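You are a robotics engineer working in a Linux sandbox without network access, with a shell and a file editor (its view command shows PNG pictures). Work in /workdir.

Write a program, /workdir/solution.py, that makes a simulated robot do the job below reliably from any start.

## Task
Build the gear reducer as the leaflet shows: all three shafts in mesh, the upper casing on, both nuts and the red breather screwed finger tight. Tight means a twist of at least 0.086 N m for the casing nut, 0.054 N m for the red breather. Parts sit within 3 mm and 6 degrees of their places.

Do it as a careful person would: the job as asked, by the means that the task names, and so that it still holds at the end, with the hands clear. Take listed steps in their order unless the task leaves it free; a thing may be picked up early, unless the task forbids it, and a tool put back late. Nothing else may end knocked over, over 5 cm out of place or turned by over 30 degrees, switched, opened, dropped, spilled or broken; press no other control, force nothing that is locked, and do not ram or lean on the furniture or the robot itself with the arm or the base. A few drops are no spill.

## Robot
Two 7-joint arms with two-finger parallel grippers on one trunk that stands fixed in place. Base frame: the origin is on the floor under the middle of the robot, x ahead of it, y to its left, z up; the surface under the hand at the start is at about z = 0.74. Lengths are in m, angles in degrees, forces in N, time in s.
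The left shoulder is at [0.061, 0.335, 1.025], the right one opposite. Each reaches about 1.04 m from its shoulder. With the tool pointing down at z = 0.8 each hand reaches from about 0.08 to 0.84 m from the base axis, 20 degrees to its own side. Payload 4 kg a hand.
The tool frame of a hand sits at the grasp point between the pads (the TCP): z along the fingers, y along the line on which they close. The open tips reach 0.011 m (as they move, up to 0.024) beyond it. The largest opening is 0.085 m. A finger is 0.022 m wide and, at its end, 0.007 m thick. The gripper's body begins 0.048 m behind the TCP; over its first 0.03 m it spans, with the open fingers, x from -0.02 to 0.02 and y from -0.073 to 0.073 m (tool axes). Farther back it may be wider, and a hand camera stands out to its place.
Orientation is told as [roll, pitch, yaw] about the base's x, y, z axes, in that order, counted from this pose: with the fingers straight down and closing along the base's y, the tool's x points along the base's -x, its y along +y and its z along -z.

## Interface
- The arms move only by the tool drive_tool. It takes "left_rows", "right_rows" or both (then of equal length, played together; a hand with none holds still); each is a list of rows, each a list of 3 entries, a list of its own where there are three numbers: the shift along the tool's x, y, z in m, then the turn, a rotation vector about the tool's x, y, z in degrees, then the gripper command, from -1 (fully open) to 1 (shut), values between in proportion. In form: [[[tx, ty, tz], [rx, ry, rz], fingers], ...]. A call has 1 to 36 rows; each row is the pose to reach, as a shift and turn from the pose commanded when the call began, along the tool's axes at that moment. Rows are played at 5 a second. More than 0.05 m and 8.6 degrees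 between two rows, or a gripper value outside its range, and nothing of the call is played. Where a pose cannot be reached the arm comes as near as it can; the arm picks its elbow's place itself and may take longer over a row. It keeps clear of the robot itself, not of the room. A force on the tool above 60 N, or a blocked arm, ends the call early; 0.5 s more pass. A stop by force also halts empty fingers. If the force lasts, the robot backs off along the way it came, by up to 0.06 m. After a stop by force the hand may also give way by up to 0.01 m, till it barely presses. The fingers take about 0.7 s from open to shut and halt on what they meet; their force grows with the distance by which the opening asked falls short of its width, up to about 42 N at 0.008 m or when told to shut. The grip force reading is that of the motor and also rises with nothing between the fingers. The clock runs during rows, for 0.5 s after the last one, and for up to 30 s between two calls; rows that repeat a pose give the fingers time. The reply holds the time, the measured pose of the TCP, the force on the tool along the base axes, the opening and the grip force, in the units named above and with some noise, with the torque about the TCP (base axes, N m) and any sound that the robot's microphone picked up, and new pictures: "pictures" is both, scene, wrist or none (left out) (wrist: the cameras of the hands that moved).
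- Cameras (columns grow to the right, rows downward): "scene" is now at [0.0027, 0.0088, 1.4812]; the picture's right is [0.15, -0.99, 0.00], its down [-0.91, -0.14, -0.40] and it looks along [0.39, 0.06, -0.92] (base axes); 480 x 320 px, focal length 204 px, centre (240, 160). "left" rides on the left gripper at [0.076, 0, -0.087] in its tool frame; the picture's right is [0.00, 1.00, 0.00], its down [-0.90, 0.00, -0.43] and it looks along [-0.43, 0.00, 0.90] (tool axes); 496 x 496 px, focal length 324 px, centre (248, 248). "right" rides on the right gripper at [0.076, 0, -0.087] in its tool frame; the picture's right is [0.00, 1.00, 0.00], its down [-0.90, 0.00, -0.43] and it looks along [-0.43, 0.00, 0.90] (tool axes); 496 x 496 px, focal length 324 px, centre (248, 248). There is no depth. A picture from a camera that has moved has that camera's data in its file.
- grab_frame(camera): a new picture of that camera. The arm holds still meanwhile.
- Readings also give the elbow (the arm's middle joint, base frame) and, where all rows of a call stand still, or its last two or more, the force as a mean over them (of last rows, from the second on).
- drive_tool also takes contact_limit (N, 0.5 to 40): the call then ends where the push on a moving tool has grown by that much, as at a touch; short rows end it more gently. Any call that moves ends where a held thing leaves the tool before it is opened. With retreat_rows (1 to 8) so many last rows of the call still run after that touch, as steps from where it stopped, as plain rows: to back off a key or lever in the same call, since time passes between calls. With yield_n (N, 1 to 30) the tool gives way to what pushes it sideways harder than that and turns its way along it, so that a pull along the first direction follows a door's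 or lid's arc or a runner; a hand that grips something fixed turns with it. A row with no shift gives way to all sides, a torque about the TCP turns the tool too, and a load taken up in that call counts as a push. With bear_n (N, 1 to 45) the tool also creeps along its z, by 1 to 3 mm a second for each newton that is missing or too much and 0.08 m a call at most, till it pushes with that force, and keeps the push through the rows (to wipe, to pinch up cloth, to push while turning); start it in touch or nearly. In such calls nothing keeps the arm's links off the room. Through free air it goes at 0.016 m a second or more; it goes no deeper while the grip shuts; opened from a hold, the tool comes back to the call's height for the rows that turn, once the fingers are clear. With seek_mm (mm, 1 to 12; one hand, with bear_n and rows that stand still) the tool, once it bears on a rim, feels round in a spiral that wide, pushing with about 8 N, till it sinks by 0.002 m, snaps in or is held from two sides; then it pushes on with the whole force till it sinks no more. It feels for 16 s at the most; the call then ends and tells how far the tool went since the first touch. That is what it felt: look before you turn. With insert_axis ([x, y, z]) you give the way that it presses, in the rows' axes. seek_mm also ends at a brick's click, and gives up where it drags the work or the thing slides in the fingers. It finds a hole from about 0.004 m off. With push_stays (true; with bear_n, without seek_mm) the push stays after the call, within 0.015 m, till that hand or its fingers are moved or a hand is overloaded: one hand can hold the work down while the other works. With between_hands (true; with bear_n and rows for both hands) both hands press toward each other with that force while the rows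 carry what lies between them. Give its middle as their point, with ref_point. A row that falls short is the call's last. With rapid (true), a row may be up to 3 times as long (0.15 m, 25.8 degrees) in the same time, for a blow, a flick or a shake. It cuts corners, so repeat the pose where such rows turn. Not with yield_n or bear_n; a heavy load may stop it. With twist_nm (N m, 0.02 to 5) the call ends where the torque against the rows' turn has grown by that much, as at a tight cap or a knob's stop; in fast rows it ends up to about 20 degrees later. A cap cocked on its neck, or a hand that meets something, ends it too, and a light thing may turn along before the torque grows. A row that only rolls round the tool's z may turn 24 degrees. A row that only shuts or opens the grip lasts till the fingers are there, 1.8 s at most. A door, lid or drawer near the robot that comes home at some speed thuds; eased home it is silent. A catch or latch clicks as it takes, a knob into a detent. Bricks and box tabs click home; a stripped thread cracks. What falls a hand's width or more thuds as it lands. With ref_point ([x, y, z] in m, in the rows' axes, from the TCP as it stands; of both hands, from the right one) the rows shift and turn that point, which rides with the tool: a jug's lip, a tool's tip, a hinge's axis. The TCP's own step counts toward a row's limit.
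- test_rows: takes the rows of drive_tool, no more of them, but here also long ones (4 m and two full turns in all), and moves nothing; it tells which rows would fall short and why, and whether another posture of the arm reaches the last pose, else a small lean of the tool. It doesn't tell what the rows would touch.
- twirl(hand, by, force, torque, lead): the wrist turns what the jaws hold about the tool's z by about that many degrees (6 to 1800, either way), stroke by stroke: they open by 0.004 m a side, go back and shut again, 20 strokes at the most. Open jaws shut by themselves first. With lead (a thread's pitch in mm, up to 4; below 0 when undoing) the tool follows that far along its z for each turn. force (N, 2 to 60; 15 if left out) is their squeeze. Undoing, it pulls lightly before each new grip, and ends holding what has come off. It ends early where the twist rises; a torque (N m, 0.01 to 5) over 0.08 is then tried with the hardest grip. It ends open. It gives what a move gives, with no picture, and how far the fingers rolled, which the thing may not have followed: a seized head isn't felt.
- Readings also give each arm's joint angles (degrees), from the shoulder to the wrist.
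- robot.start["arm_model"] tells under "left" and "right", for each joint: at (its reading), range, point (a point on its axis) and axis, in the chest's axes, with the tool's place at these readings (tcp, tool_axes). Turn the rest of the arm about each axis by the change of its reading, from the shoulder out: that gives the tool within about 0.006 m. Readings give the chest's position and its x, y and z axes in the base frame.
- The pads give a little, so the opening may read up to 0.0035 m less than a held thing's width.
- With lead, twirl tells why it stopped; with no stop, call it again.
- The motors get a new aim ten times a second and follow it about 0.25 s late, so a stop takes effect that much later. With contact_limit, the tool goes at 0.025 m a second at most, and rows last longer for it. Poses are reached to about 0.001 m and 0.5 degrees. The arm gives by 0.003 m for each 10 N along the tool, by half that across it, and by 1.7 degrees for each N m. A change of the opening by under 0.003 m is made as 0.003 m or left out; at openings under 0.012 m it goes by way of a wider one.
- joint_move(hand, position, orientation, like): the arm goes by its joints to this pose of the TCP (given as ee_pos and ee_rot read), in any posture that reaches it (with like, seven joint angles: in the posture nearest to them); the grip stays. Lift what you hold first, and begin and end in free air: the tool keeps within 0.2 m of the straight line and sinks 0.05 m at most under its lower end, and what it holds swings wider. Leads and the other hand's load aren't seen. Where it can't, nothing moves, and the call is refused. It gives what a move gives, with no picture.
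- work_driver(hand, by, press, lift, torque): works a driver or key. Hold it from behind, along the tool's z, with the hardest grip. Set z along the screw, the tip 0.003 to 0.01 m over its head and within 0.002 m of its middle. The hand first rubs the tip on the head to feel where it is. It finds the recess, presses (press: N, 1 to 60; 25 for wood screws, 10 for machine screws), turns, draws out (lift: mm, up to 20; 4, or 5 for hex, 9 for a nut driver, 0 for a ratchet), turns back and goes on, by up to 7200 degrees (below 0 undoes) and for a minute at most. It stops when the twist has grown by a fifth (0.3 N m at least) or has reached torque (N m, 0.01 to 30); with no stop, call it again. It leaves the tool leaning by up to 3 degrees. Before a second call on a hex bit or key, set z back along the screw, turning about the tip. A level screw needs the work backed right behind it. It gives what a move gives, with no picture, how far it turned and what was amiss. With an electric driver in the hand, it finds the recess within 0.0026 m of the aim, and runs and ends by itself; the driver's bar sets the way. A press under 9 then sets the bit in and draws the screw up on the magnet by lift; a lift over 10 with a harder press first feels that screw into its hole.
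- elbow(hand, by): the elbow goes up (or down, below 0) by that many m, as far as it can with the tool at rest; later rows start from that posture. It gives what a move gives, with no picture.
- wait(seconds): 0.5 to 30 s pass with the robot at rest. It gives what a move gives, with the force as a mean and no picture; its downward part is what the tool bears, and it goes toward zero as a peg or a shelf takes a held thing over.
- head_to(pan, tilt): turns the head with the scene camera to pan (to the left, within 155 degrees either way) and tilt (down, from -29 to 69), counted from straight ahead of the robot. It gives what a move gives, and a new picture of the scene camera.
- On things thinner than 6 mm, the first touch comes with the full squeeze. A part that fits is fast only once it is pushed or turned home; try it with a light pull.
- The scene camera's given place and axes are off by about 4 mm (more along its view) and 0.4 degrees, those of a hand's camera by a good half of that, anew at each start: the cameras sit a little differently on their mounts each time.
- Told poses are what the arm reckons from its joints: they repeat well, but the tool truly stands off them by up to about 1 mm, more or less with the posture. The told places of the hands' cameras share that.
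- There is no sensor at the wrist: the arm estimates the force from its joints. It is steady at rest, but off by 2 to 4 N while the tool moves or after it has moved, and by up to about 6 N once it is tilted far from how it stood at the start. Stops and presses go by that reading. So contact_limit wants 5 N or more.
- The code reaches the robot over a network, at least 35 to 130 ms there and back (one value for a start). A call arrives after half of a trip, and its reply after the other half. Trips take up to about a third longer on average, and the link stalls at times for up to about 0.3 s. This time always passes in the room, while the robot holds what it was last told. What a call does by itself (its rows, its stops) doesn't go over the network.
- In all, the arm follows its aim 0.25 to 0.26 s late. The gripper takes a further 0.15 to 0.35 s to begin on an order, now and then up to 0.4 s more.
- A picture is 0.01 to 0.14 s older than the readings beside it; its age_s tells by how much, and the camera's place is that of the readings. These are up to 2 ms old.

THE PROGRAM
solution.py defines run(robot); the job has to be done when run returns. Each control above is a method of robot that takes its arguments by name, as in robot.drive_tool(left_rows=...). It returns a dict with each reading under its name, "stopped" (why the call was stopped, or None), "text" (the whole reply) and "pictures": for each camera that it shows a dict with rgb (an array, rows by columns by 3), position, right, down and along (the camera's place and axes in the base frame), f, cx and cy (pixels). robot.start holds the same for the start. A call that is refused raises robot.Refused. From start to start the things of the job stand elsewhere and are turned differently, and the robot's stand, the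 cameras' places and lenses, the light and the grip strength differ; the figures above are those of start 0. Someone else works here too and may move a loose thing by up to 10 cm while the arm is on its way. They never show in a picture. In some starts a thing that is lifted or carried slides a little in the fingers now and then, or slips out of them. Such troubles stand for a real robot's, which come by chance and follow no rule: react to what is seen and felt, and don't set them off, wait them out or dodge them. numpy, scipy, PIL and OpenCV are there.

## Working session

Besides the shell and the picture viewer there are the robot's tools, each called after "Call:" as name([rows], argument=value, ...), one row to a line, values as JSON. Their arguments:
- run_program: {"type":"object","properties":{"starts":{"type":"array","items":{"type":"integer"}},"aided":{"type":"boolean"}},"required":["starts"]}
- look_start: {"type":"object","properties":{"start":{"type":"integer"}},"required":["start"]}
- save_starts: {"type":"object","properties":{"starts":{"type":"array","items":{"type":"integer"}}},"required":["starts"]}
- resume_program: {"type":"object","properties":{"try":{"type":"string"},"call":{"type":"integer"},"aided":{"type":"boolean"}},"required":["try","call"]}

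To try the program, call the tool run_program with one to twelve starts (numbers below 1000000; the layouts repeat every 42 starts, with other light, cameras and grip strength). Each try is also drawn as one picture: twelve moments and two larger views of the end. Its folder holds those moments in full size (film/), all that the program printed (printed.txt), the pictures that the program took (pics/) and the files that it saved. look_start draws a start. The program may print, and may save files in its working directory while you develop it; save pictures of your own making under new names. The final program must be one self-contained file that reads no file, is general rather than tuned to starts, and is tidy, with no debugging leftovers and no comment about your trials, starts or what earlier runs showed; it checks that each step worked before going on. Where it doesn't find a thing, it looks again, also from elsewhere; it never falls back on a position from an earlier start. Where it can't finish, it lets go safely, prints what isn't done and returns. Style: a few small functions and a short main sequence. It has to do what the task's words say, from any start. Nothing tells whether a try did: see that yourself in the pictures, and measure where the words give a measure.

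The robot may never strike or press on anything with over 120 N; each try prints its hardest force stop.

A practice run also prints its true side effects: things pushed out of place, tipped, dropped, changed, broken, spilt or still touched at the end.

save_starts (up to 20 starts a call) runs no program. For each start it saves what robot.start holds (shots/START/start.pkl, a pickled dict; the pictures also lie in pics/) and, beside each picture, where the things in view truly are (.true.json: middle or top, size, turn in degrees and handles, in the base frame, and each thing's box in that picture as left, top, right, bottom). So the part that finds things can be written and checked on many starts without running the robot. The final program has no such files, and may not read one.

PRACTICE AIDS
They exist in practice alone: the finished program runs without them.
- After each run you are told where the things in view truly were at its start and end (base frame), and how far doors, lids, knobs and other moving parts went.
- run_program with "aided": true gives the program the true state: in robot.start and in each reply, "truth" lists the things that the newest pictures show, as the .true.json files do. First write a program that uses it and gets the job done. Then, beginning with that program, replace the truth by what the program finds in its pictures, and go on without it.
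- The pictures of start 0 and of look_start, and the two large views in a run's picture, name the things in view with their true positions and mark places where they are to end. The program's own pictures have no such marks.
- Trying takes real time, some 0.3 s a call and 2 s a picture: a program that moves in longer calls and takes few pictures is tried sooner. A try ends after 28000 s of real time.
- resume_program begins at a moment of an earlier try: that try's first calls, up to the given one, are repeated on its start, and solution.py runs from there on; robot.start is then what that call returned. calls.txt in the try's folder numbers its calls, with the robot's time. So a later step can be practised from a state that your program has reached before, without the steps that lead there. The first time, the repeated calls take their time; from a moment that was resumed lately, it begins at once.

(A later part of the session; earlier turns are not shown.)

View /workdir/dev/m.png

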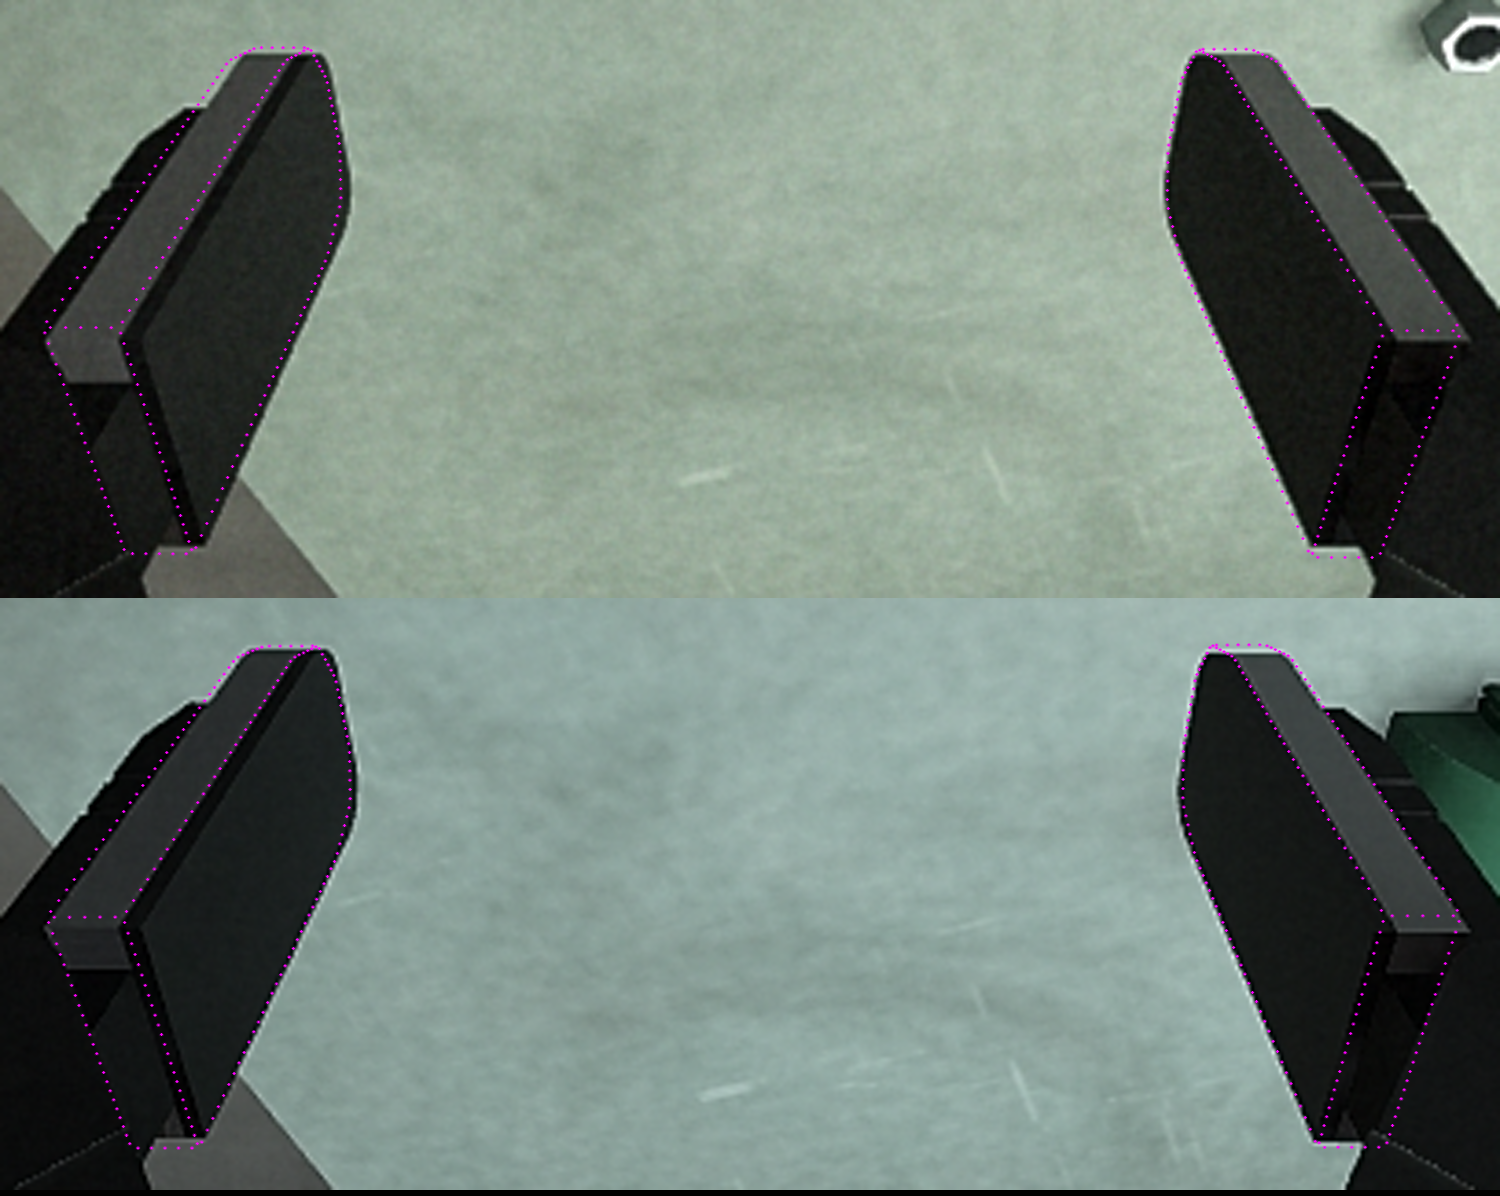

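```bash
cd /workdir; ls -la . src dev runs; cat src/a_geom.py src/b_shape.py
```

```text
.:
total 40
drwxr-xr-x  8 agent agent 4096 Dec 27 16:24 .
drwxr-xr-x 22 root  root  4096 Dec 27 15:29 ..
drwxr-xr-x  2 agent agent 4096 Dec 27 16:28 dev
drwxr-xr-x  2 agent agent 4096 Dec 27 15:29 pics
drwxr-xr-x  9 agent agent 4096 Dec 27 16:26 runs
drwxr-xr-x 32 agent agent 4096 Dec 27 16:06 shots
-rw-r--r--  1 agent agent 5684 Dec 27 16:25 solution.py
drwxr-xr-x  2 agent agent 4096 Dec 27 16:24 src
drwxr-xr-x  3 agent agent 4096 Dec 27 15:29 start0

dev:
total 10032
drwxr-xr-x 2 agent agent    4096 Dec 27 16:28 .
drwxr-xr-x 8 agent agent    4096 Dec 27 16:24 ..
-rw-r--r-- 1 agent agent    2568 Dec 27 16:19 ba.py
-rw-r--r-- 1 agent agent    3610 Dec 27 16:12 base.py
-rw-r--r-- 1 agent agent     176 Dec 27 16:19 cal0.npy
-rw-r--r-- 1 agent agent    1855 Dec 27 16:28 cals.pkl
-rw-r--r-- 1 agent agent    1066 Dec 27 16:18 col.py
-rw-r--r-- 1 agent agent    5439 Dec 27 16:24 core.py
-rw-r--r-- 1 agent agent    1414 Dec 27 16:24 f1.py
-rw-r--r-- 1 agent agent    2033 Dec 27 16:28 f2.py
-rw-r--r-- 1 agent agent 1541030 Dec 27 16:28 m.png
-rw-r--r-- 1 agent agent 1185178 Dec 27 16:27 m2.png
-rw-r--r-- 1 agent agent    4294 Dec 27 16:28 models.py
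-rw-r--r-- 1 agent agent     688 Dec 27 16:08 mont.py
-rw-r--r-- 1 agent agent     871 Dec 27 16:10 pk.py
-rw-r--r-- 1 agent agent     696 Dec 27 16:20 r1.py
-rw-r--r-- 1 agent agent     410 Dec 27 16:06 sheet.py
-rw-r--r-- 1 agent agent 2548426 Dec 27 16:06 sheet0.png
-rw-r--r-- 1 agent agent 2420582 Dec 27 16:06 sheet10.png
-rw-r--r-- 1 agent agent 2486000 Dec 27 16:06 sheet20.png
-rw-r--r-- 1 agent agent     584 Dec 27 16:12 t_ik.py
-rw-r--r-- 1 agent agent     627 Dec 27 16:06 tab.py
-rw-r--r-- 1 agent agent    2763 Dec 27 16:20 tri.py

runs:
total 36
drwxr-xr-x 9 agent agent 4096 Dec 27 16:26 .
drwxr-xr-x 8 agent agent 4096 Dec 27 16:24 ..
drwxr-xr-x 3 agent agent 4096 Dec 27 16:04 002_start1
drwxr-xr-x 4 agent agent 4096 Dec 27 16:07 004_start0
drwxr-xr-x 4 agent agent 4096 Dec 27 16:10 005_start0
drwxr-xr-x 4 agent agent 4096 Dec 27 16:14 006_start0
drwxr-xr-x 4 agent agent 4096 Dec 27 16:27 007_start20
drwxr-xr-x 4 agent agent 4096 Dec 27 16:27 007_start3
drwxr-xr-x 4 agent agent 4096 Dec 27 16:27 007_start7

src:
total 16
drwxr-xr-x 2 agent agent 4096 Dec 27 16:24 .
drwxr-xr-x 8 agent agent 4096 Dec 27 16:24 ..
-rw-r--r-- 1 agent agent 1854 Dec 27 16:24 a_geom.py
-rw-r--r-- 1 agent agent 3761 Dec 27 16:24 b_shape.py
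"""Builds the gear reducer: three shafts, the upper casing, two nuts and the breather."""
import itertools
from dataclasses import dataclass, field

import cv2
import numpy as np
from scipy.spatial import ConvexHull
from scipy.spatial.transform import Rotation

MM = 0.001
DEG = np.pi / 180
BENCH = 0.74
X, Y, Z = np.eye(3)
DOWN = np.diag([-1.0, 1.0, -1.0])
norm = np.linalg.norm


# ---------------------------------------------------------------- poses

def unit(v):
    return np.asarray(v, float) / max(norm(v), 1e-12)


def rot(vector):
    return Rotation.from_rotvec(vector).as_matrix()


def rotvec(matrix):
    return Rotation.from_matrix(np.array(matrix)).as_rotvec()


def wrap(angle, period=2 * np.pi):
    return (angle + period / 2) % period - period / 2


def pose(p=(0, 0, 0), R=np.eye(3)):
    T = np.eye(4)
    T[:3, :3], T[:3, 3] = R, p
    return T


def inv(T):
    return pose(-T[:3, :3].T @ T[:3, 3], T[:3, :3].T)


def place(T, points):
    return np.asarray(points, float) @ T[:3, :3].T + T[:3, 3]


def shifted(T, by):
    return pose(T[:3, 3] + by, T[:3, :3])


def turned(T, by, about=None):
    """T turned by a rotation vector in the outer axes, about a point (its own origin if none)."""
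    about = T[:3, 3] if about is None else about
    return pose(about + rot(by) @ (T[:3, 3] - about), rot(by) @ T[:3, :3])


def swing(a, b):
    """The least rotation vector that takes direction a to direction b."""
    cross = np.cross(a, b)
    return unit(cross) * np.arctan2(norm(cross), np.dot(a, b))


def frame(y, z):
    """Axes with this y, and z as near to the given one as it can be."""
    x = unit(np.cross(y, z))
    return np.column_stack([x, unit(y), np.cross(x, unit(y))])


def gap(A, B):
    """Distance and angle between two poses."""
    return norm(A[:3, 3] - B[:3, 3]), norm(rotvec(A[:3, :3].T @ B[:3, :3]))


# ---------------------------------------------------------------- shapes

def box(xs, ys, zs):
    return np.array(list(itertools.product(xs, ys, zs)), float)


def ring(radius, z, x=0.0, y=0.0, sides=32, phase=0.0):
    a = np.arange(sides) * 2 * np.pi / sides + phase
    return np.column_stack([x + radius * np.cos(a), y + radius * np.sin(a), np.full(sides, z)])


def drum(radius, zs, x=0.0, y=0.0, sides=32):
    return np.vstack([ring(radius, z, x, y, sides) for z in zs])


def slab(outline, ys):
    """An outline in x and z, drawn out along y."""
    return np.array([(x, y, z) for x, z in outline for y in ys], float)


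class Shape:
    """A thing made of convex solids, each a colour and its corners in mm, and of rims drawn on it.

    A rim is a ring of points on a face with the sign of that face's normal along z.
    """

    def __init__(self, solids, rims=(), step=1.5 * MM):
        self.colours = [colour for colour, _ in solids]
        self.corners = [np.asarray(points) * MM for _, points in solids]
        hulls = [ConvexHull(points) for points in self.corners]
        planes = [np.unique(hull.equations.round(7), axis=0) for hull in hulls]
        self.planes = np.vstack(planes)
        self.first = np.cumsum([0] + [len(p) for p in planes[:-1]])
        self.middles = np.array([points.mean(0) for points in self.corners])
        lines = [(*line, k) for k, hull in enumerate(hulls) for line in self._creases(hull)]
        lines += [(a * MM, b * MM, side * Z, side * Z, -1)
                  for points, side in rims for a, b in zip(points, np.roll(points, 1, 0))]
        rows = []
        for a, b, n1, n2, k in lines:
            count = max(1, round(norm(b - a) / step))
            rows += [(*(a + (b - a) * (i + 0.5) / count), *unit(b - a), *n1, *n2, k) for i in range(count)]
        rows = np.array(rows)
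        inside = self.depths(rows[:, :3]) < 0.05 * MM
        inside[np.arange(len(rows)), rows[:, 12].astype(int)] = False
        rows = rows[~inside.any(1) | (rows[:, 12] < 0)]
        self.points, self.tangents, self.n1, self.n2 = np.split(rows[:, :12], 4, axis=1)
        bend = np.sum(self.n1 * self.n2, 1)
        self.sharp = (bend < np.cos(25 * DEG)) | (rows[:, 12] < 0)
        self.radius = norm(self.points, axis=1).max()

    @staticmethod
    def _creases(hull):
        for i, neighbours in enumerate(hull.neighbors):
            for k, j in enumerate(neighbours):
                n1, n2 = hull.equations[i, :3], hull.equations[j, :3]
                if j > i and n1 @ n2 < 0.99999:
                    yield *hull.points[np.delete(hull.simplices[i], k)], n1, n2

    def depths(self, points):
        """How far each point is outside each solid (below 0: inside)."""
        return np.maximum.reduceat(points @ self.planes[:, :3].T + self.planes[:, 3], self.first, axis=1)

    def hides(self, eye, points, grown):
        """Which points this shape, grown by that much, hides from the eye."""
        a = (self.planes[:, :3] @ eye + self.planes[:, 3] - grown).astype(np.float32)
        b = (points @ self.planes[:, :3].T + self.planes[:, 3] - grown).astype(np.float32)
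        t = a / np.where(a == b, 1e-12, a - b)
        enter = np.where(a > 0, np.where(b > 0, 2, t), 0)
        leave = np.where((a <= 0) & (b > 0), t, 1)
        return (np.maximum.reduceat(enter, self.first, 1) < np.minimum.reduceat(leave, self.first, 1)).any(1)

    def edges(self, eye):
        """Indices of the edge points that show from the eye."""
        front1 = np.sum((eye - self.points) * self.n1, 1) > 0
        front2 = np.sum((eye - self.points) * self.n2, 1) > 0
        index = np.flatnonzero((front1 != front2) | (self.sharp & front1))
        return index[~self.hides(eye, self.points[index], -0.15 * MM)]
```

```bash
cd /workdir; cat dev/core.py dev/models.py dev/base.py dev/f2.py
```

```text
exec(open('src/a_geom.py').read());exec(open('src/b_shape.py').read());exec(open('dev/models.py').read())
import pickle
class View:
    def __init__(s,p,cal=np.zeros(6)):
        u,_,vt=np.linalg.svd(np.array([p['right'],p['down'],p['along']]).T)
        s.T=pose(p['position'],u@vt)@pose(cal[:3],rot(cal[3:]));s.f=p['f'];s.c=np.array([p['cx'],p['cy']])-0.5;s.rgb=p['rgb'];s.raw=p
        im=cv2.GaussianBlur(s.rgb.astype(np.float32),(0,0),0.7)
        ch=np.dstack([im.mean(2),2*(im[...,1]-(im[...,0]+im[...,2])/2),im[...,0]-im[...,2]])
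        s.gx,s.gy=cv2.Scharr(ch,-1,1,0)/32,cv2.Scharr(ch,-1,0,1)/32
        v,u=np.mgrid[:496,:496];s.ok=(v<285)|((abs(u-248)<105)&(v<435))
    def px(s,P):
        c=(P-s.T[:3,3])@s.T[:3,:3];return c[...,:2]/np.maximum(c[...,2:],1e-3)*s.f+s.c
def measure(v,P,Tn,sigma,mask=True):
    uv=v.px(P);t=v.px(P+Tn*1e-4)-uv;L=norm(t,axis=1,keepdims=True);n=t[:,::-1]*[1,-1]/np.maximum(L,1e-9)
    W=int(np.ceil(2.5*sigma))+1;o=np.arange(-W,W+1.)
    m=(uv[:,None]+o[None,:,None]*n[:,None]).astype(np.float32)
    gx,gy=[cv2.remap(g,m,None,cv2.INTER_LINEAR) for g in (v.gx,v.gy)]
    a=((gx*n[:,0,None,None]+gy*n[:,1,None,None])**2).sum(2);tot=(gx**2+gy**2).sum(2)+1e-6
    r=np.sqrt(a);l,c,h=r[:,:-2],r[:,1:-1],r[:,2:]
    d=o[1:-1]+np.clip(0.5*(l-h)/np.minimum(l-2*c+h,-1e-6),-.5,.5)
    q=(c>=l)&(c>h)
    w=q*(c**2/(c**2+36))*(a/tot)[:,1:-1]**3*np.exp(-0.5*(d/sigma)**2)
    k=w.argmax(1);i=np.arange(len(k))
    iu=np.round(uv).astype(int);ok=(iu.min(1)>3)&(iu.max(1)<492)
    if mask: ok&=v.ok[iu[:,1].clip(0,495),iu[:,0].clip(0,495)]
    return uv,n,d[i,k],w[i,k]*ok,ok
def jac(v,P,n,c):
    R=v.T[:3,:3];q=(P-v.T[:3,3])@R
    g=np.column_stack([n,-(n*q[:,:2]).sum(1)/q[:,2]])*v.f/q[:,2:]@R.T
    return np.hstack([g,np.cross(P-c,g)])
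def fit(sh,T,views,sig=(5,4,3,2,1.5,1,1),prior=(0.02,)*3+(0.5,)*3,mask=True):
    T0=T;S=np.diag(1/np.array(prior)**2)
    for s in sig:
        H=S.copy();b=-S@np.r_[T[:3,3]-T0[:3,3],rotvec(T[:3,:3]@T0[:3,:3].T)];sc=[]
        for v in views:
            i=sh.edges(place(inv(T),v.T[:3,3]));P=place(T,sh.points[i])
            uv,n,d,w,ok=measure(v,P,sh.tangents[i]@T[:3,:3].T,s,mask);J=jac(v,P,n,T[:3,3])
            H+=(J.T*w)@J/s**2;b+=(J.T*w)@d/s**2;sc.append(w[ok])
        x=np.linalg.solve(H,b);T=pose(T[:3,3]+x[:3],rot(x[3:])@T[:3,:3])
    return T,np.concatenate(sc).mean()
def draw(v,items,sc=3,pad=12,size=None):
    U=[]
    for sh,T in items:
        i=sh.edges(place(inv(T),v.T[:3,3]));U.append(v.px(place(T,sh.points[i])))
    U=np.vstack(U);lo=np.maximum(U.min(0)-pad,0).astype(int);hi=np.minimum(U.max(0)+pad,496).astype(int)
    if size: sc=size/max(hi-lo)
    im=cv2.resize(v.rgb[lo[1]:hi[1],lo[0]:hi[0],::-1],None,fx=sc,fy=sc,interpolation=cv2.INTER_CUBIC)
    for u in ((U-lo+0.5)*sc-0.5): cv2.circle(im,tuple((u*8).astype(int)),7,(255,0,255),-1,cv2.LINE_AA,3)
    return im
def tile(ims,cols,out='dev/m.png'):
    h=max(i.shape[0] for i in ims);w=max(i.shape[1] for i in ims)
    ims=[cv2.copyMakeBorder(i,0,h-i.shape[0],0,w-i.shape[1],0) for i in ims]
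    while len(ims)%cols: ims.append(ims[0]*0)
    cv2.imwrite(out,np.vstack([np.hstack(ims[i:i+cols]) for i in range(0,len(ims),cols)]))
def fitdims(make,D,views,Ts,free,iters=6,sig=(2,1.5,1.2,1,1,1),pv=(0.0004,0.002),mask=True,level=False):
    """dims + one pose per view (tied loosely to the given ones)"""
    from scipy.spatial import cKDTree
    D=dict(D);T0=list(Ts);Ts=list(Ts);K=len(free);D0=dict(D)
    for it in range(iters):
        sh=make(D);dP=[]
        for k in free:
            s2=make({**D,k:D[k]+0.05});key=lambda s:np.hstack([s.points*1e3,(s.n1+s.n2)*2,np.abs(s.tangents)*2])
            dist,j=cKDTree(key(s2)).query(key(sh));d=(s2.points[j]-sh.points);d-=sh.tangents*(d*sh.tangents).sum(1,keepdims=True);d[norm(d,axis=1)>1.5e-4]=0;dP.append(d/0.05)
        dP=np.array(dP);N=K+6*len(views);H=np.zeros((N,N));b=np.zeros(N);s=sig[min(it,len(sig)-1)]
        H[:K,:K]+=np.eye(K)*0.3;b[:K]-=0.3*np.array([D[k]-D0[k] for k in free]);sc=[]
        for m,(v,T) in enumerate(zip(views,Ts)):
            i=sh.edges(place(inv(T),v.T[:3,3]));P=place(T,sh.points[i])
            uv,n,d,w,ok=measure(v,P,sh.tangents[i]@T[:3,:3].T,s,mask);J=jac(v,P,n,T[:3,3]);sc.append(w[ok].mean())
            Jd=np.einsum('nc,knc->nk',J[:,:3]@T[:3,:3],dP[:,i]);JJ=np.hstack([Jd,J]);ix=np.r_[:K,K+6*m:K+6*m+6]
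            H[np.ix_(ix,ix)]+=(JJ.T*w)@JJ/s**2;b[ix]+=(JJ.T*w)@d/s**2
            S=10/np.repeat(pv,3)**2;H[ix[K:],ix[K:]]+=S;b[ix[K:]]-=S*np.r_[T[:3,3]-T0[m][:3,3],rotvec(T[:3,:3]@T0[m][:3,:3].T)]
        x=np.linalg.solve(H,b)
        for k,name in enumerate(free): D[name]=round(D[name]+x[k],3)
        Ts=[pose(T[:3,3]+y[:3],rot(y[3:])@T[:3,:3]) for T,y in zip(Ts,x[K:].reshape(-1,6))]
        mean=np.mean([T[:3,3]-U[:3,3] for T,U in zip(Ts,T0)],0);mr=np.mean([rotvec(T[:3,:3]@U[:3,:3].T) for T,U in zip(Ts,T0)],0)
        if level: mr[:2]=0
        T0=[pose(U[:3,3]+mean,rot(mr)@U[:3,:3]) for U in T0]
    print({k:round(float(v),2) for k,v in D.items()},np.round(np.mean(sc),3),T0[0][:3,3].round(4))
    return D,Ts
def views6(pat,d='runs/006_start0'):
    import glob
    return [View(pickle.load(open(f,'rb')),np.load('dev/cal0.npy')) for f in sorted(glob.glob(f'{d}/{pat}.pkl'))]

def phasefit(sh,T,V,n=6,per=15,**k):
    return max((fit(sh,T@pose(R=rot(Z*per*DEG*i/n)),V,**k) for i in range(n)),key=lambda r:r[1])
def axispose(c,a):
    return pose(c,rot(swing(Z,unit(a))))
LOW=dict(stud=101,studr=4.8,studh=30,seat=-8,so=13.3,wi=19,wo=28.5,x0=-82,x1=79,xi0=-76,xi1=73,lug=114.5,lugw=14.5,lugt=8,px=134.5,py=59.5,pz=-44,pt=8,fx0=-94,fx1=91,fy=43,fz=-38,l0=-72,l1=55,li=29.5,lo=32.5,ls=8.3,lz=0)
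def lower(d):
    d=type('D',(),d)
    seats=[d.seat-45,d.seat,d.seat+45]
    S=[('steel',box((-d.px,d.px),(-d.py,d.py),(d.pz-d.pt,d.pz))),('green',box((d.fx0,d.fx1),(-d.fy,d.fy),(d.pz,d.fz)))]
    S+=[('green',box(xs,(-d.wi,d.wi),(d.fz,0))) for xs in ((d.x0,d.xi0),(d.xi1,d.x1))]
    for s in (-1,1):
        S+=[('green',box((s*d.lug,d.x0 if s<0 else d.x1),(-d.lugw,d.lugw),(-d.lugt,0))),('steel',drum(d.studr,(0,d.studh),s*d.stud))]
        S+=[('green',box((d.x0,d.x1),(s*d.wi,s*d.wo),(d.fz,-12)))]
        cut=[d.x0,*[x+k*d.so for x in seats for k in (-1,1)],d.x1]
        for i in range(0,8,2):
            a,b=cut[i:i+2]
            S+=[('green',slab([(a,0),(b,0),(b+(9 if i<6 else 0),-12),(a-(9 if i else 0),-12)],(s*d.wi,s*d.wo)))]
        cut=[d.l0,*[x+k*d.ls for x in seats for k in (-1,1)],d.l1]
        S+=[('green',box(cut[i:i+2],(s*d.li,s*d.lo),(-7,d.lz))) for i in range(0,8,2)]
    return Shape(S,step=3*MM)
UPP=dict(hw=24,r0=25,r1=39,c0=-53,c1=-8,c2=37,bx=101,br=12,bz=19.5,hr=5.7,lw=13,lt=6,kx=14.5,kr=11,kz=46,khr=6,s0=-70,s1=54,sy=33,sz=16)
def upper(d):
    d=type('D',(),d)
    a=np.linspace(0,np.pi,17)
    arc=[(c+r*np.cos(t),r*np.sin(t)) for c,r in ((d.c0,d.r0),(d.c1,d.r1),(d.c2,d.r1)) for t in a]
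    S=[('green',slab(arc,(-d.hw,d.hw))),('green',slab([(d.s0,0),(d.s0,d.sz-5),(d.s0+5,d.sz),(d.s1-5,d.sz),(d.s1,d.sz-5),(d.s1,0)],(-d.sy,d.sy))),
       ('green',np.vstack([drum(d.lw,(0,d.lt),s*d.bx) for s in (-1,1)])),('green',drum(d.kr,(30,d.kz),d.kx))]
    S+=[('green',drum(d.br,(d.lt,d.bz),s*d.bx)) for s in (-1,1)]
    return Shape(S,[(ring(d.hr,d.bz,s*d.bx),1) for s in (-1,1)]+[(ring(d.khr,d.kz,d.kx),1)],step=2*MM)
def gear(col,n,zs,tip,root,wt,wr):
    tooth=np.array([(x,s*y,z) for x,y in ((root-0.5,wr),((root+tip)/2,wr*0.9),(tip,wt)) for s in(-1,1) for z in zs])
    return [(col,drum(root,zs,sides=24))]+[(col,tooth@rot(Z*k*2*np.pi/n).T) for k in range(n)]
SH=dict(bo=28,bi=20,br=12,mr=6,er=4,end=57,g0=2.5,g1=16.3,tip=32.2,root=26.9,wt=0.7,wr=2.1,h0=2.5,h1=16.3,tip2=17.2,root2=11.9,s0=7,s1=10)
def shaft(kind,d):
    d=type('D',(),d)
    S=[('steel',drum(d.br,(s*d.bi,s*d.bo))) for s in (-1,1)]+[('steel',drum(d.mr,(-d.bi,d.bi),sides=24))]
    if kind!='counter': S+=[('steel',drum(d.er,(-d.bo,-d.end),sides=24))]
    if kind!='pinion': S+=gear('gold' if kind=='output' else 'steel',24,(d.g0,d.g1),d.tip,d.root,d.wt,d.wr)
    if kind!='output': S+=gear('steel',12,(d.h0,d.h1) if kind=='pinion' else (-d.h0,-d.h1),d.tip2,d.root2,d.wt,d.wr)
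    return Shape(S,[(ring(r,s*d.bo),s) for s in (-1,1) for r in (d.s0,d.s1)])
NUT=dict(r=9.8,h=5,hr=6.2)
def nut(d):
    d=type('D',(),d)
    return Shape([('steel',drum(d.r,(-d.h,d.h),sides=6))],[(ring(d.hr,s*d.h),s) for s in(-1,1)],step=MM)
BRE=dict(tr=4.8,t=7,hr=11,h=9,nr=7,c0=11,cr=10,c1=16,c2=19,cr2=8)
def breather(d):
    d=type('D',(),d)
    return Shape([('red',drum(d.tr,(-d.t,0))),('red',drum(d.hr,(0,d.h),sides=6)),('red',drum(d.nr,(d.h,d.c0))),('red',np.vstack([drum(d.cr,(d.c0,d.c1)),ring(d.cr2,d.c2)]))],step=MM)
BLK=dict(x=25,y=22,z=12,hr=5.5)
def block(d):
    d=type('D',(),d)
    return Shape([('white',box((-d.x,d.x),(-d.y,d.y),(-d.z,0)))],[(ring(d.hr,0),1)])
LOW.update(stud=100,studr=4.0,studh=30.9,seat=-8,so=13.5,wi=19.2,wo=28.3,xi0=-76.4,lug=114.9,lugw=14.8,lugt=10.6,px=134,py=59.8,pz=-43.4,pt=9,fx0=-96,fx1=91.3,fy=44,fz=-38.4,l1=56,li=29.8,lo=32.3,ls=8,lz=0.4)
UPP.update(hw=23.75,r0=24.5,r1=38.75,c0=-55,c1=-8.9,c2=37.7,bx=100,br=11.8,bz=20.9,hr=5.7,lw=13.9,lt=6.4,kx=14,kr=10.4,kz=46.6,khr=5.7,s0=-71.4,s1=55.2,sz=17.3)
SH.update(bo=27.6,bi=20.3,br=12.9,mr=6.9,er=4.4,end=58.3,g0=2.2,g1=15.8,h0=2.2,h1=15.8,tip=32.3,root=26.9,wt=0.7,wr=2.25,s0=7.1,s1=10.55)
HAND=dict(px=11,tip=11,plen=37.5,th=7.5,cr=2.0,dy=0,mz=-48.5,mx=30,my=17,vy=7,vz=2.5)
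def hand(d,w=85.2):
    d=type('D',(),d)
    adv=np.sqrt(57.5**2-(37-(85-w)/2)**2)-44
    t=d.tip+adv
    out=[(s*x,z) for s in(-1,1) for x,z in ((d.px,t-d.plen),(d.px,t-d.cr),(d.px-0.3*d.cr,t-0.3*d.cr),(d.px-d.cr,t))]
    S=[('black',slab(out,(s*(w/2+d.dy),s*(w/2+d.th)))) for s in(-1,1)]
    return Shape(S,step=MM)
import numpy as np, cv2, json, pickle, time
from scipy.spatial.transform import Rotation as Rot
DOWN = np.diag([-1., 1., -1.])
UP=np.array([0,0,1.])
def rot(v): return Rot.from_rotvec(v).as_matrix()
def rotvec(R): return Rot.from_matrix(R).as_rotvec()
def unit(v): return np.asarray(v,float)/np.linalg.norm(v)
def rpy(r,p,y): return Rot.from_euler('xyz',[r,p,y],degrees=True).as_matrix()@DOWN
def to_rpy(R): return Rot.from_matrix(R@DOWN).as_euler('xyz',degrees=True)
CAM_P=np.array([0.076,0,-0.087])
CAM_R=np.array([[0,1,0],[-0.9013,0,-0.4332],[-0.4332,0,0.9013]]).T
def lean_yaw(R):
    c=np.cross(-UP,R[:,2]);s=np.linalg.norm(c)
    lean=c/max(s,1e-9)*np.arctan2(s,-R[2,2])
    M=rot(-lean)@R@DOWN
    return lean,np.arctan2(M[1,0],M[0,0])
class Arm:
    def __init__(s,robot,name):
        s.r=robot;s.n=name;s.g=-1.;s.take(robot.start);s.p=s.mp.copy();s.R=s.mR.copy()
        m=robot.start['arm_model'][name]
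        s.q0=np.radians(m['at']);s.ax=np.array([unit(a) for a in m['axis']]);s.pt=np.array(m['point'])+robot.start['chest position']
        s.tcp0=np.array(m['tcp'])+robot.start['chest position'];s.R0=s.mR.copy();s.lim=np.radians(m['range'])[:,1]
    def take(s,o):
        s.o=o;s.mp=np.array(o[s.n+'_ee_pos']);s.mR=rpy(*o[s.n+'_ee_rot']);s.q=np.radians(o[s.n+'_joint angles']);s.w=o[s.n+'_width'];s.f=np.array(o[s.n+'_wrist_force']);return o
    def fk(s,q):
        R=np.eye(3);t=np.zeros(3);A=[];P=[]
        for a,p,M in zip(s.ax,s.pt,rot(s.ax*(q-s.q0)[:,None])):
            A.append(R@a);P.append(R@p+t);t=t+R@(p-M@p);R=R@M
        p=R@s.tcp0+t;A=np.array(A)
        return p,R@s.R0,np.vstack([np.cross(A,p-np.array(P)).T,0.3*A.T])
    def ik(s,p,R):
        q=np.radians([0,50,-50,80,40,80,0.])
        for i in range(60):
            pp,RR,J=s.fk(q);e=np.r_[p-pp,0.3*rotvec(R@RR.T)]
            J=np.vstack([J,[0,0,0.1,0,0,0,0]]);e=np.r_[e,0.1*(np.radians(-55)-q[2])]
            if np.linalg.norm(e)<1e-4:break
            d=np.linalg.solve(J.T@J+1e-4*np.eye(7),J.T@e);q=q+d*min(1,0.4/np.abs(d).max())
        q[6]=(q[6]+np.pi)%(2*np.pi)-np.pi
        return q,np.linalg.norm(e)
    def go(s,p=None,R=None,g=None,step=0.045,turn=8.,hold=0,**kw):
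        p=s.p if p is None else np.array(p,float);R=s.R if R is None else R
        if g is not None:s.g=g
        l0,y0=lean_yaw(s.R);l1,y1=lean_yaw(R)
        dy=(y1-y0+np.pi)%(2*np.pi)-np.pi
        if abs(dy)>0.3 or np.linalg.norm(p-s.p)>0.1:
            q,e=s.ik(p,R)
            want=(q[6]-s.q[6])*(1 if s.n=='right' else -1)
            dy+=2*np.pi*np.round((want-dy)/(2*np.pi))
        n=int(max(1,np.ceil(np.linalg.norm(p-s.p)/step),np.ceil(np.degrees(abs(dy)+np.linalg.norm(l1-l0))/turn)))
        p0=s.p
        P=[(p0+(p-p0)*k/n,rot(l0+(l1-l0)*k/n)@rot(UP*(y0+dy*k/n))@DOWN) for k in range(1,n+1)]
        P+=[P[-1]]*hold
        N=20 if abs(dy)>2.8 else 36
        for i in range(0,len(P),N):
            rows=[[list(map(float,s.R.T@(q-s.p))),list(map(float,np.degrees(rotvec(s.R.T@Q)))),float(s.g)] for q,Q in P[i:i+N]]
            o=s.take(s.r.drive_tool(**{s.n+'_rows':rows},**kw))
            s.p,s.R=P[i:i+N][-1]
            if o['stopped'] or np.linalg.norm(s.p-s.mp)>0.004 or np.linalg.norm(rotvec(s.R.T@s.mR))>0.03:
                print('STOP',o['stopped'],o['text'].split('clock')[0],o['text'].split('head pan')[1]);s.p,s.R=s.mp.copy(),s.mR.copy();break
        return o
    def cam(s,target,dist,R):
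        look=R@CAM_R[:,2]
        return s.go(np.array(target)-look*dist-R@CAM_P,R,hold=1)
    def pic(s):
        return s.r.grab_frame(camera=s.n)
def th(o,name): return [t for t in o['truth'] if t['name']==name]
exec(open('dev/core.py').read())
import glob
def calib(sh,T,raws,cal=np.zeros(6),sig=(6,6,5,4,4,3,3,2,2,1.5,1,1,1)):
    V=[View(p) for p in raws];T0=[v.T for v in V]
    for s in sig:
        H=np.diag(1/np.array([1,1,1,1e-5,1e-5,1]+[0.01]*3+[0.02]*3)**2);b=np.zeros(12)
        for v,U in zip(V,T0):
            v.T=U@pose(cal[:3],rot(cal[3:]))
            i=sh.edges(place(inv(T),v.T[:3,3]));P=place(T,sh.points[i])
            uv,n,d,w,ok=measure(v,P,sh.tangents[i]@T[:3,:3].T,s);J=jac(v,P,n,T[:3,3]);J2=-jac(v,P,n,v.T[:3,3])
            R=v.T[:3,:3];JJ=np.hstack([J,J2[:,:3]@R,J2[:,3:]@R]);H+=(JJ.T*w)@JJ/s**2;b+=(JJ.T*w)@d/s**2
        x=np.linalg.solve(H,b);T=pose(T[:3,3]+x[:3],rot(x[3:6])@T[:3,:3]);cal=cal+x[6:]
    return T,cal,w[ok].mean()
sh=lower(LOW);out={}
for st,b in ((0,None),(3,(0.395,-0.38)),(7,(0.445,-0.28)),(20,(0.395,-0.38))):
    for h in ('right','left'):
        raws=[pickle.load(open(f,'rb')) for f in sorted(glob.glob(f'runs/007_start{st}/{h}_case*.pkl' if st else 'runs/006_start0/case*.pkl'))]
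        if st==0 and h=='left':continue
        b=b or (0.445,-0.38);T=pose([b[0]+0.0355,b[1]+0.3225,0.793],rot(-Z*90*DEG))
        T,cal,s=calib(sh,T,raws);out[st,h]=(T,cal)
        print(st,h,T[:3,3].round(4),np.degrees(rotvec(T[:3,:3])).round(2),(cal[:3]*1e3).round(2),np.degrees(cal[3:]).round(3),round(s,2))
pickle.dump(out,open('dev/cals.pkl','wb'))

V=[];Ts=[]
for (st,h),(T,cal) in out.items():
    if st==0: continue
    for f in sorted(glob.glob(f'runs/007_start{st}/{h}_case*.pkl'))[:2]+[f'runs/007_start{st}/{h}_fing-1.pkl']:
        p=pickle.load(open(f,'rb'));V.append(View(p,cal));Ts.append(pose(p['tcp'],p['R']))
        if f.endswith('-1.pkl'): print((inv(Ts[-1])@View(p).T).round(4)[:3].ravel())
sh=hand(HAND)
D,T2=fitdims(hand,HAND,V,Ts,list(HAND)[:6],pv=(0.0001,0.0005),mask=False,sig=(3,2,1.5,1))
for a,b in zip(Ts[2::3],T2[2::3]):
    d=inv(a)@b;print((d[:3,3]*1e3).round(2),np.degrees(rotvec(d[:3,:3])).round(2))
sh=hand(D);tile([draw(V[i],[(sh,T2[i])],size=1500) for i in (2,8)],1)
```

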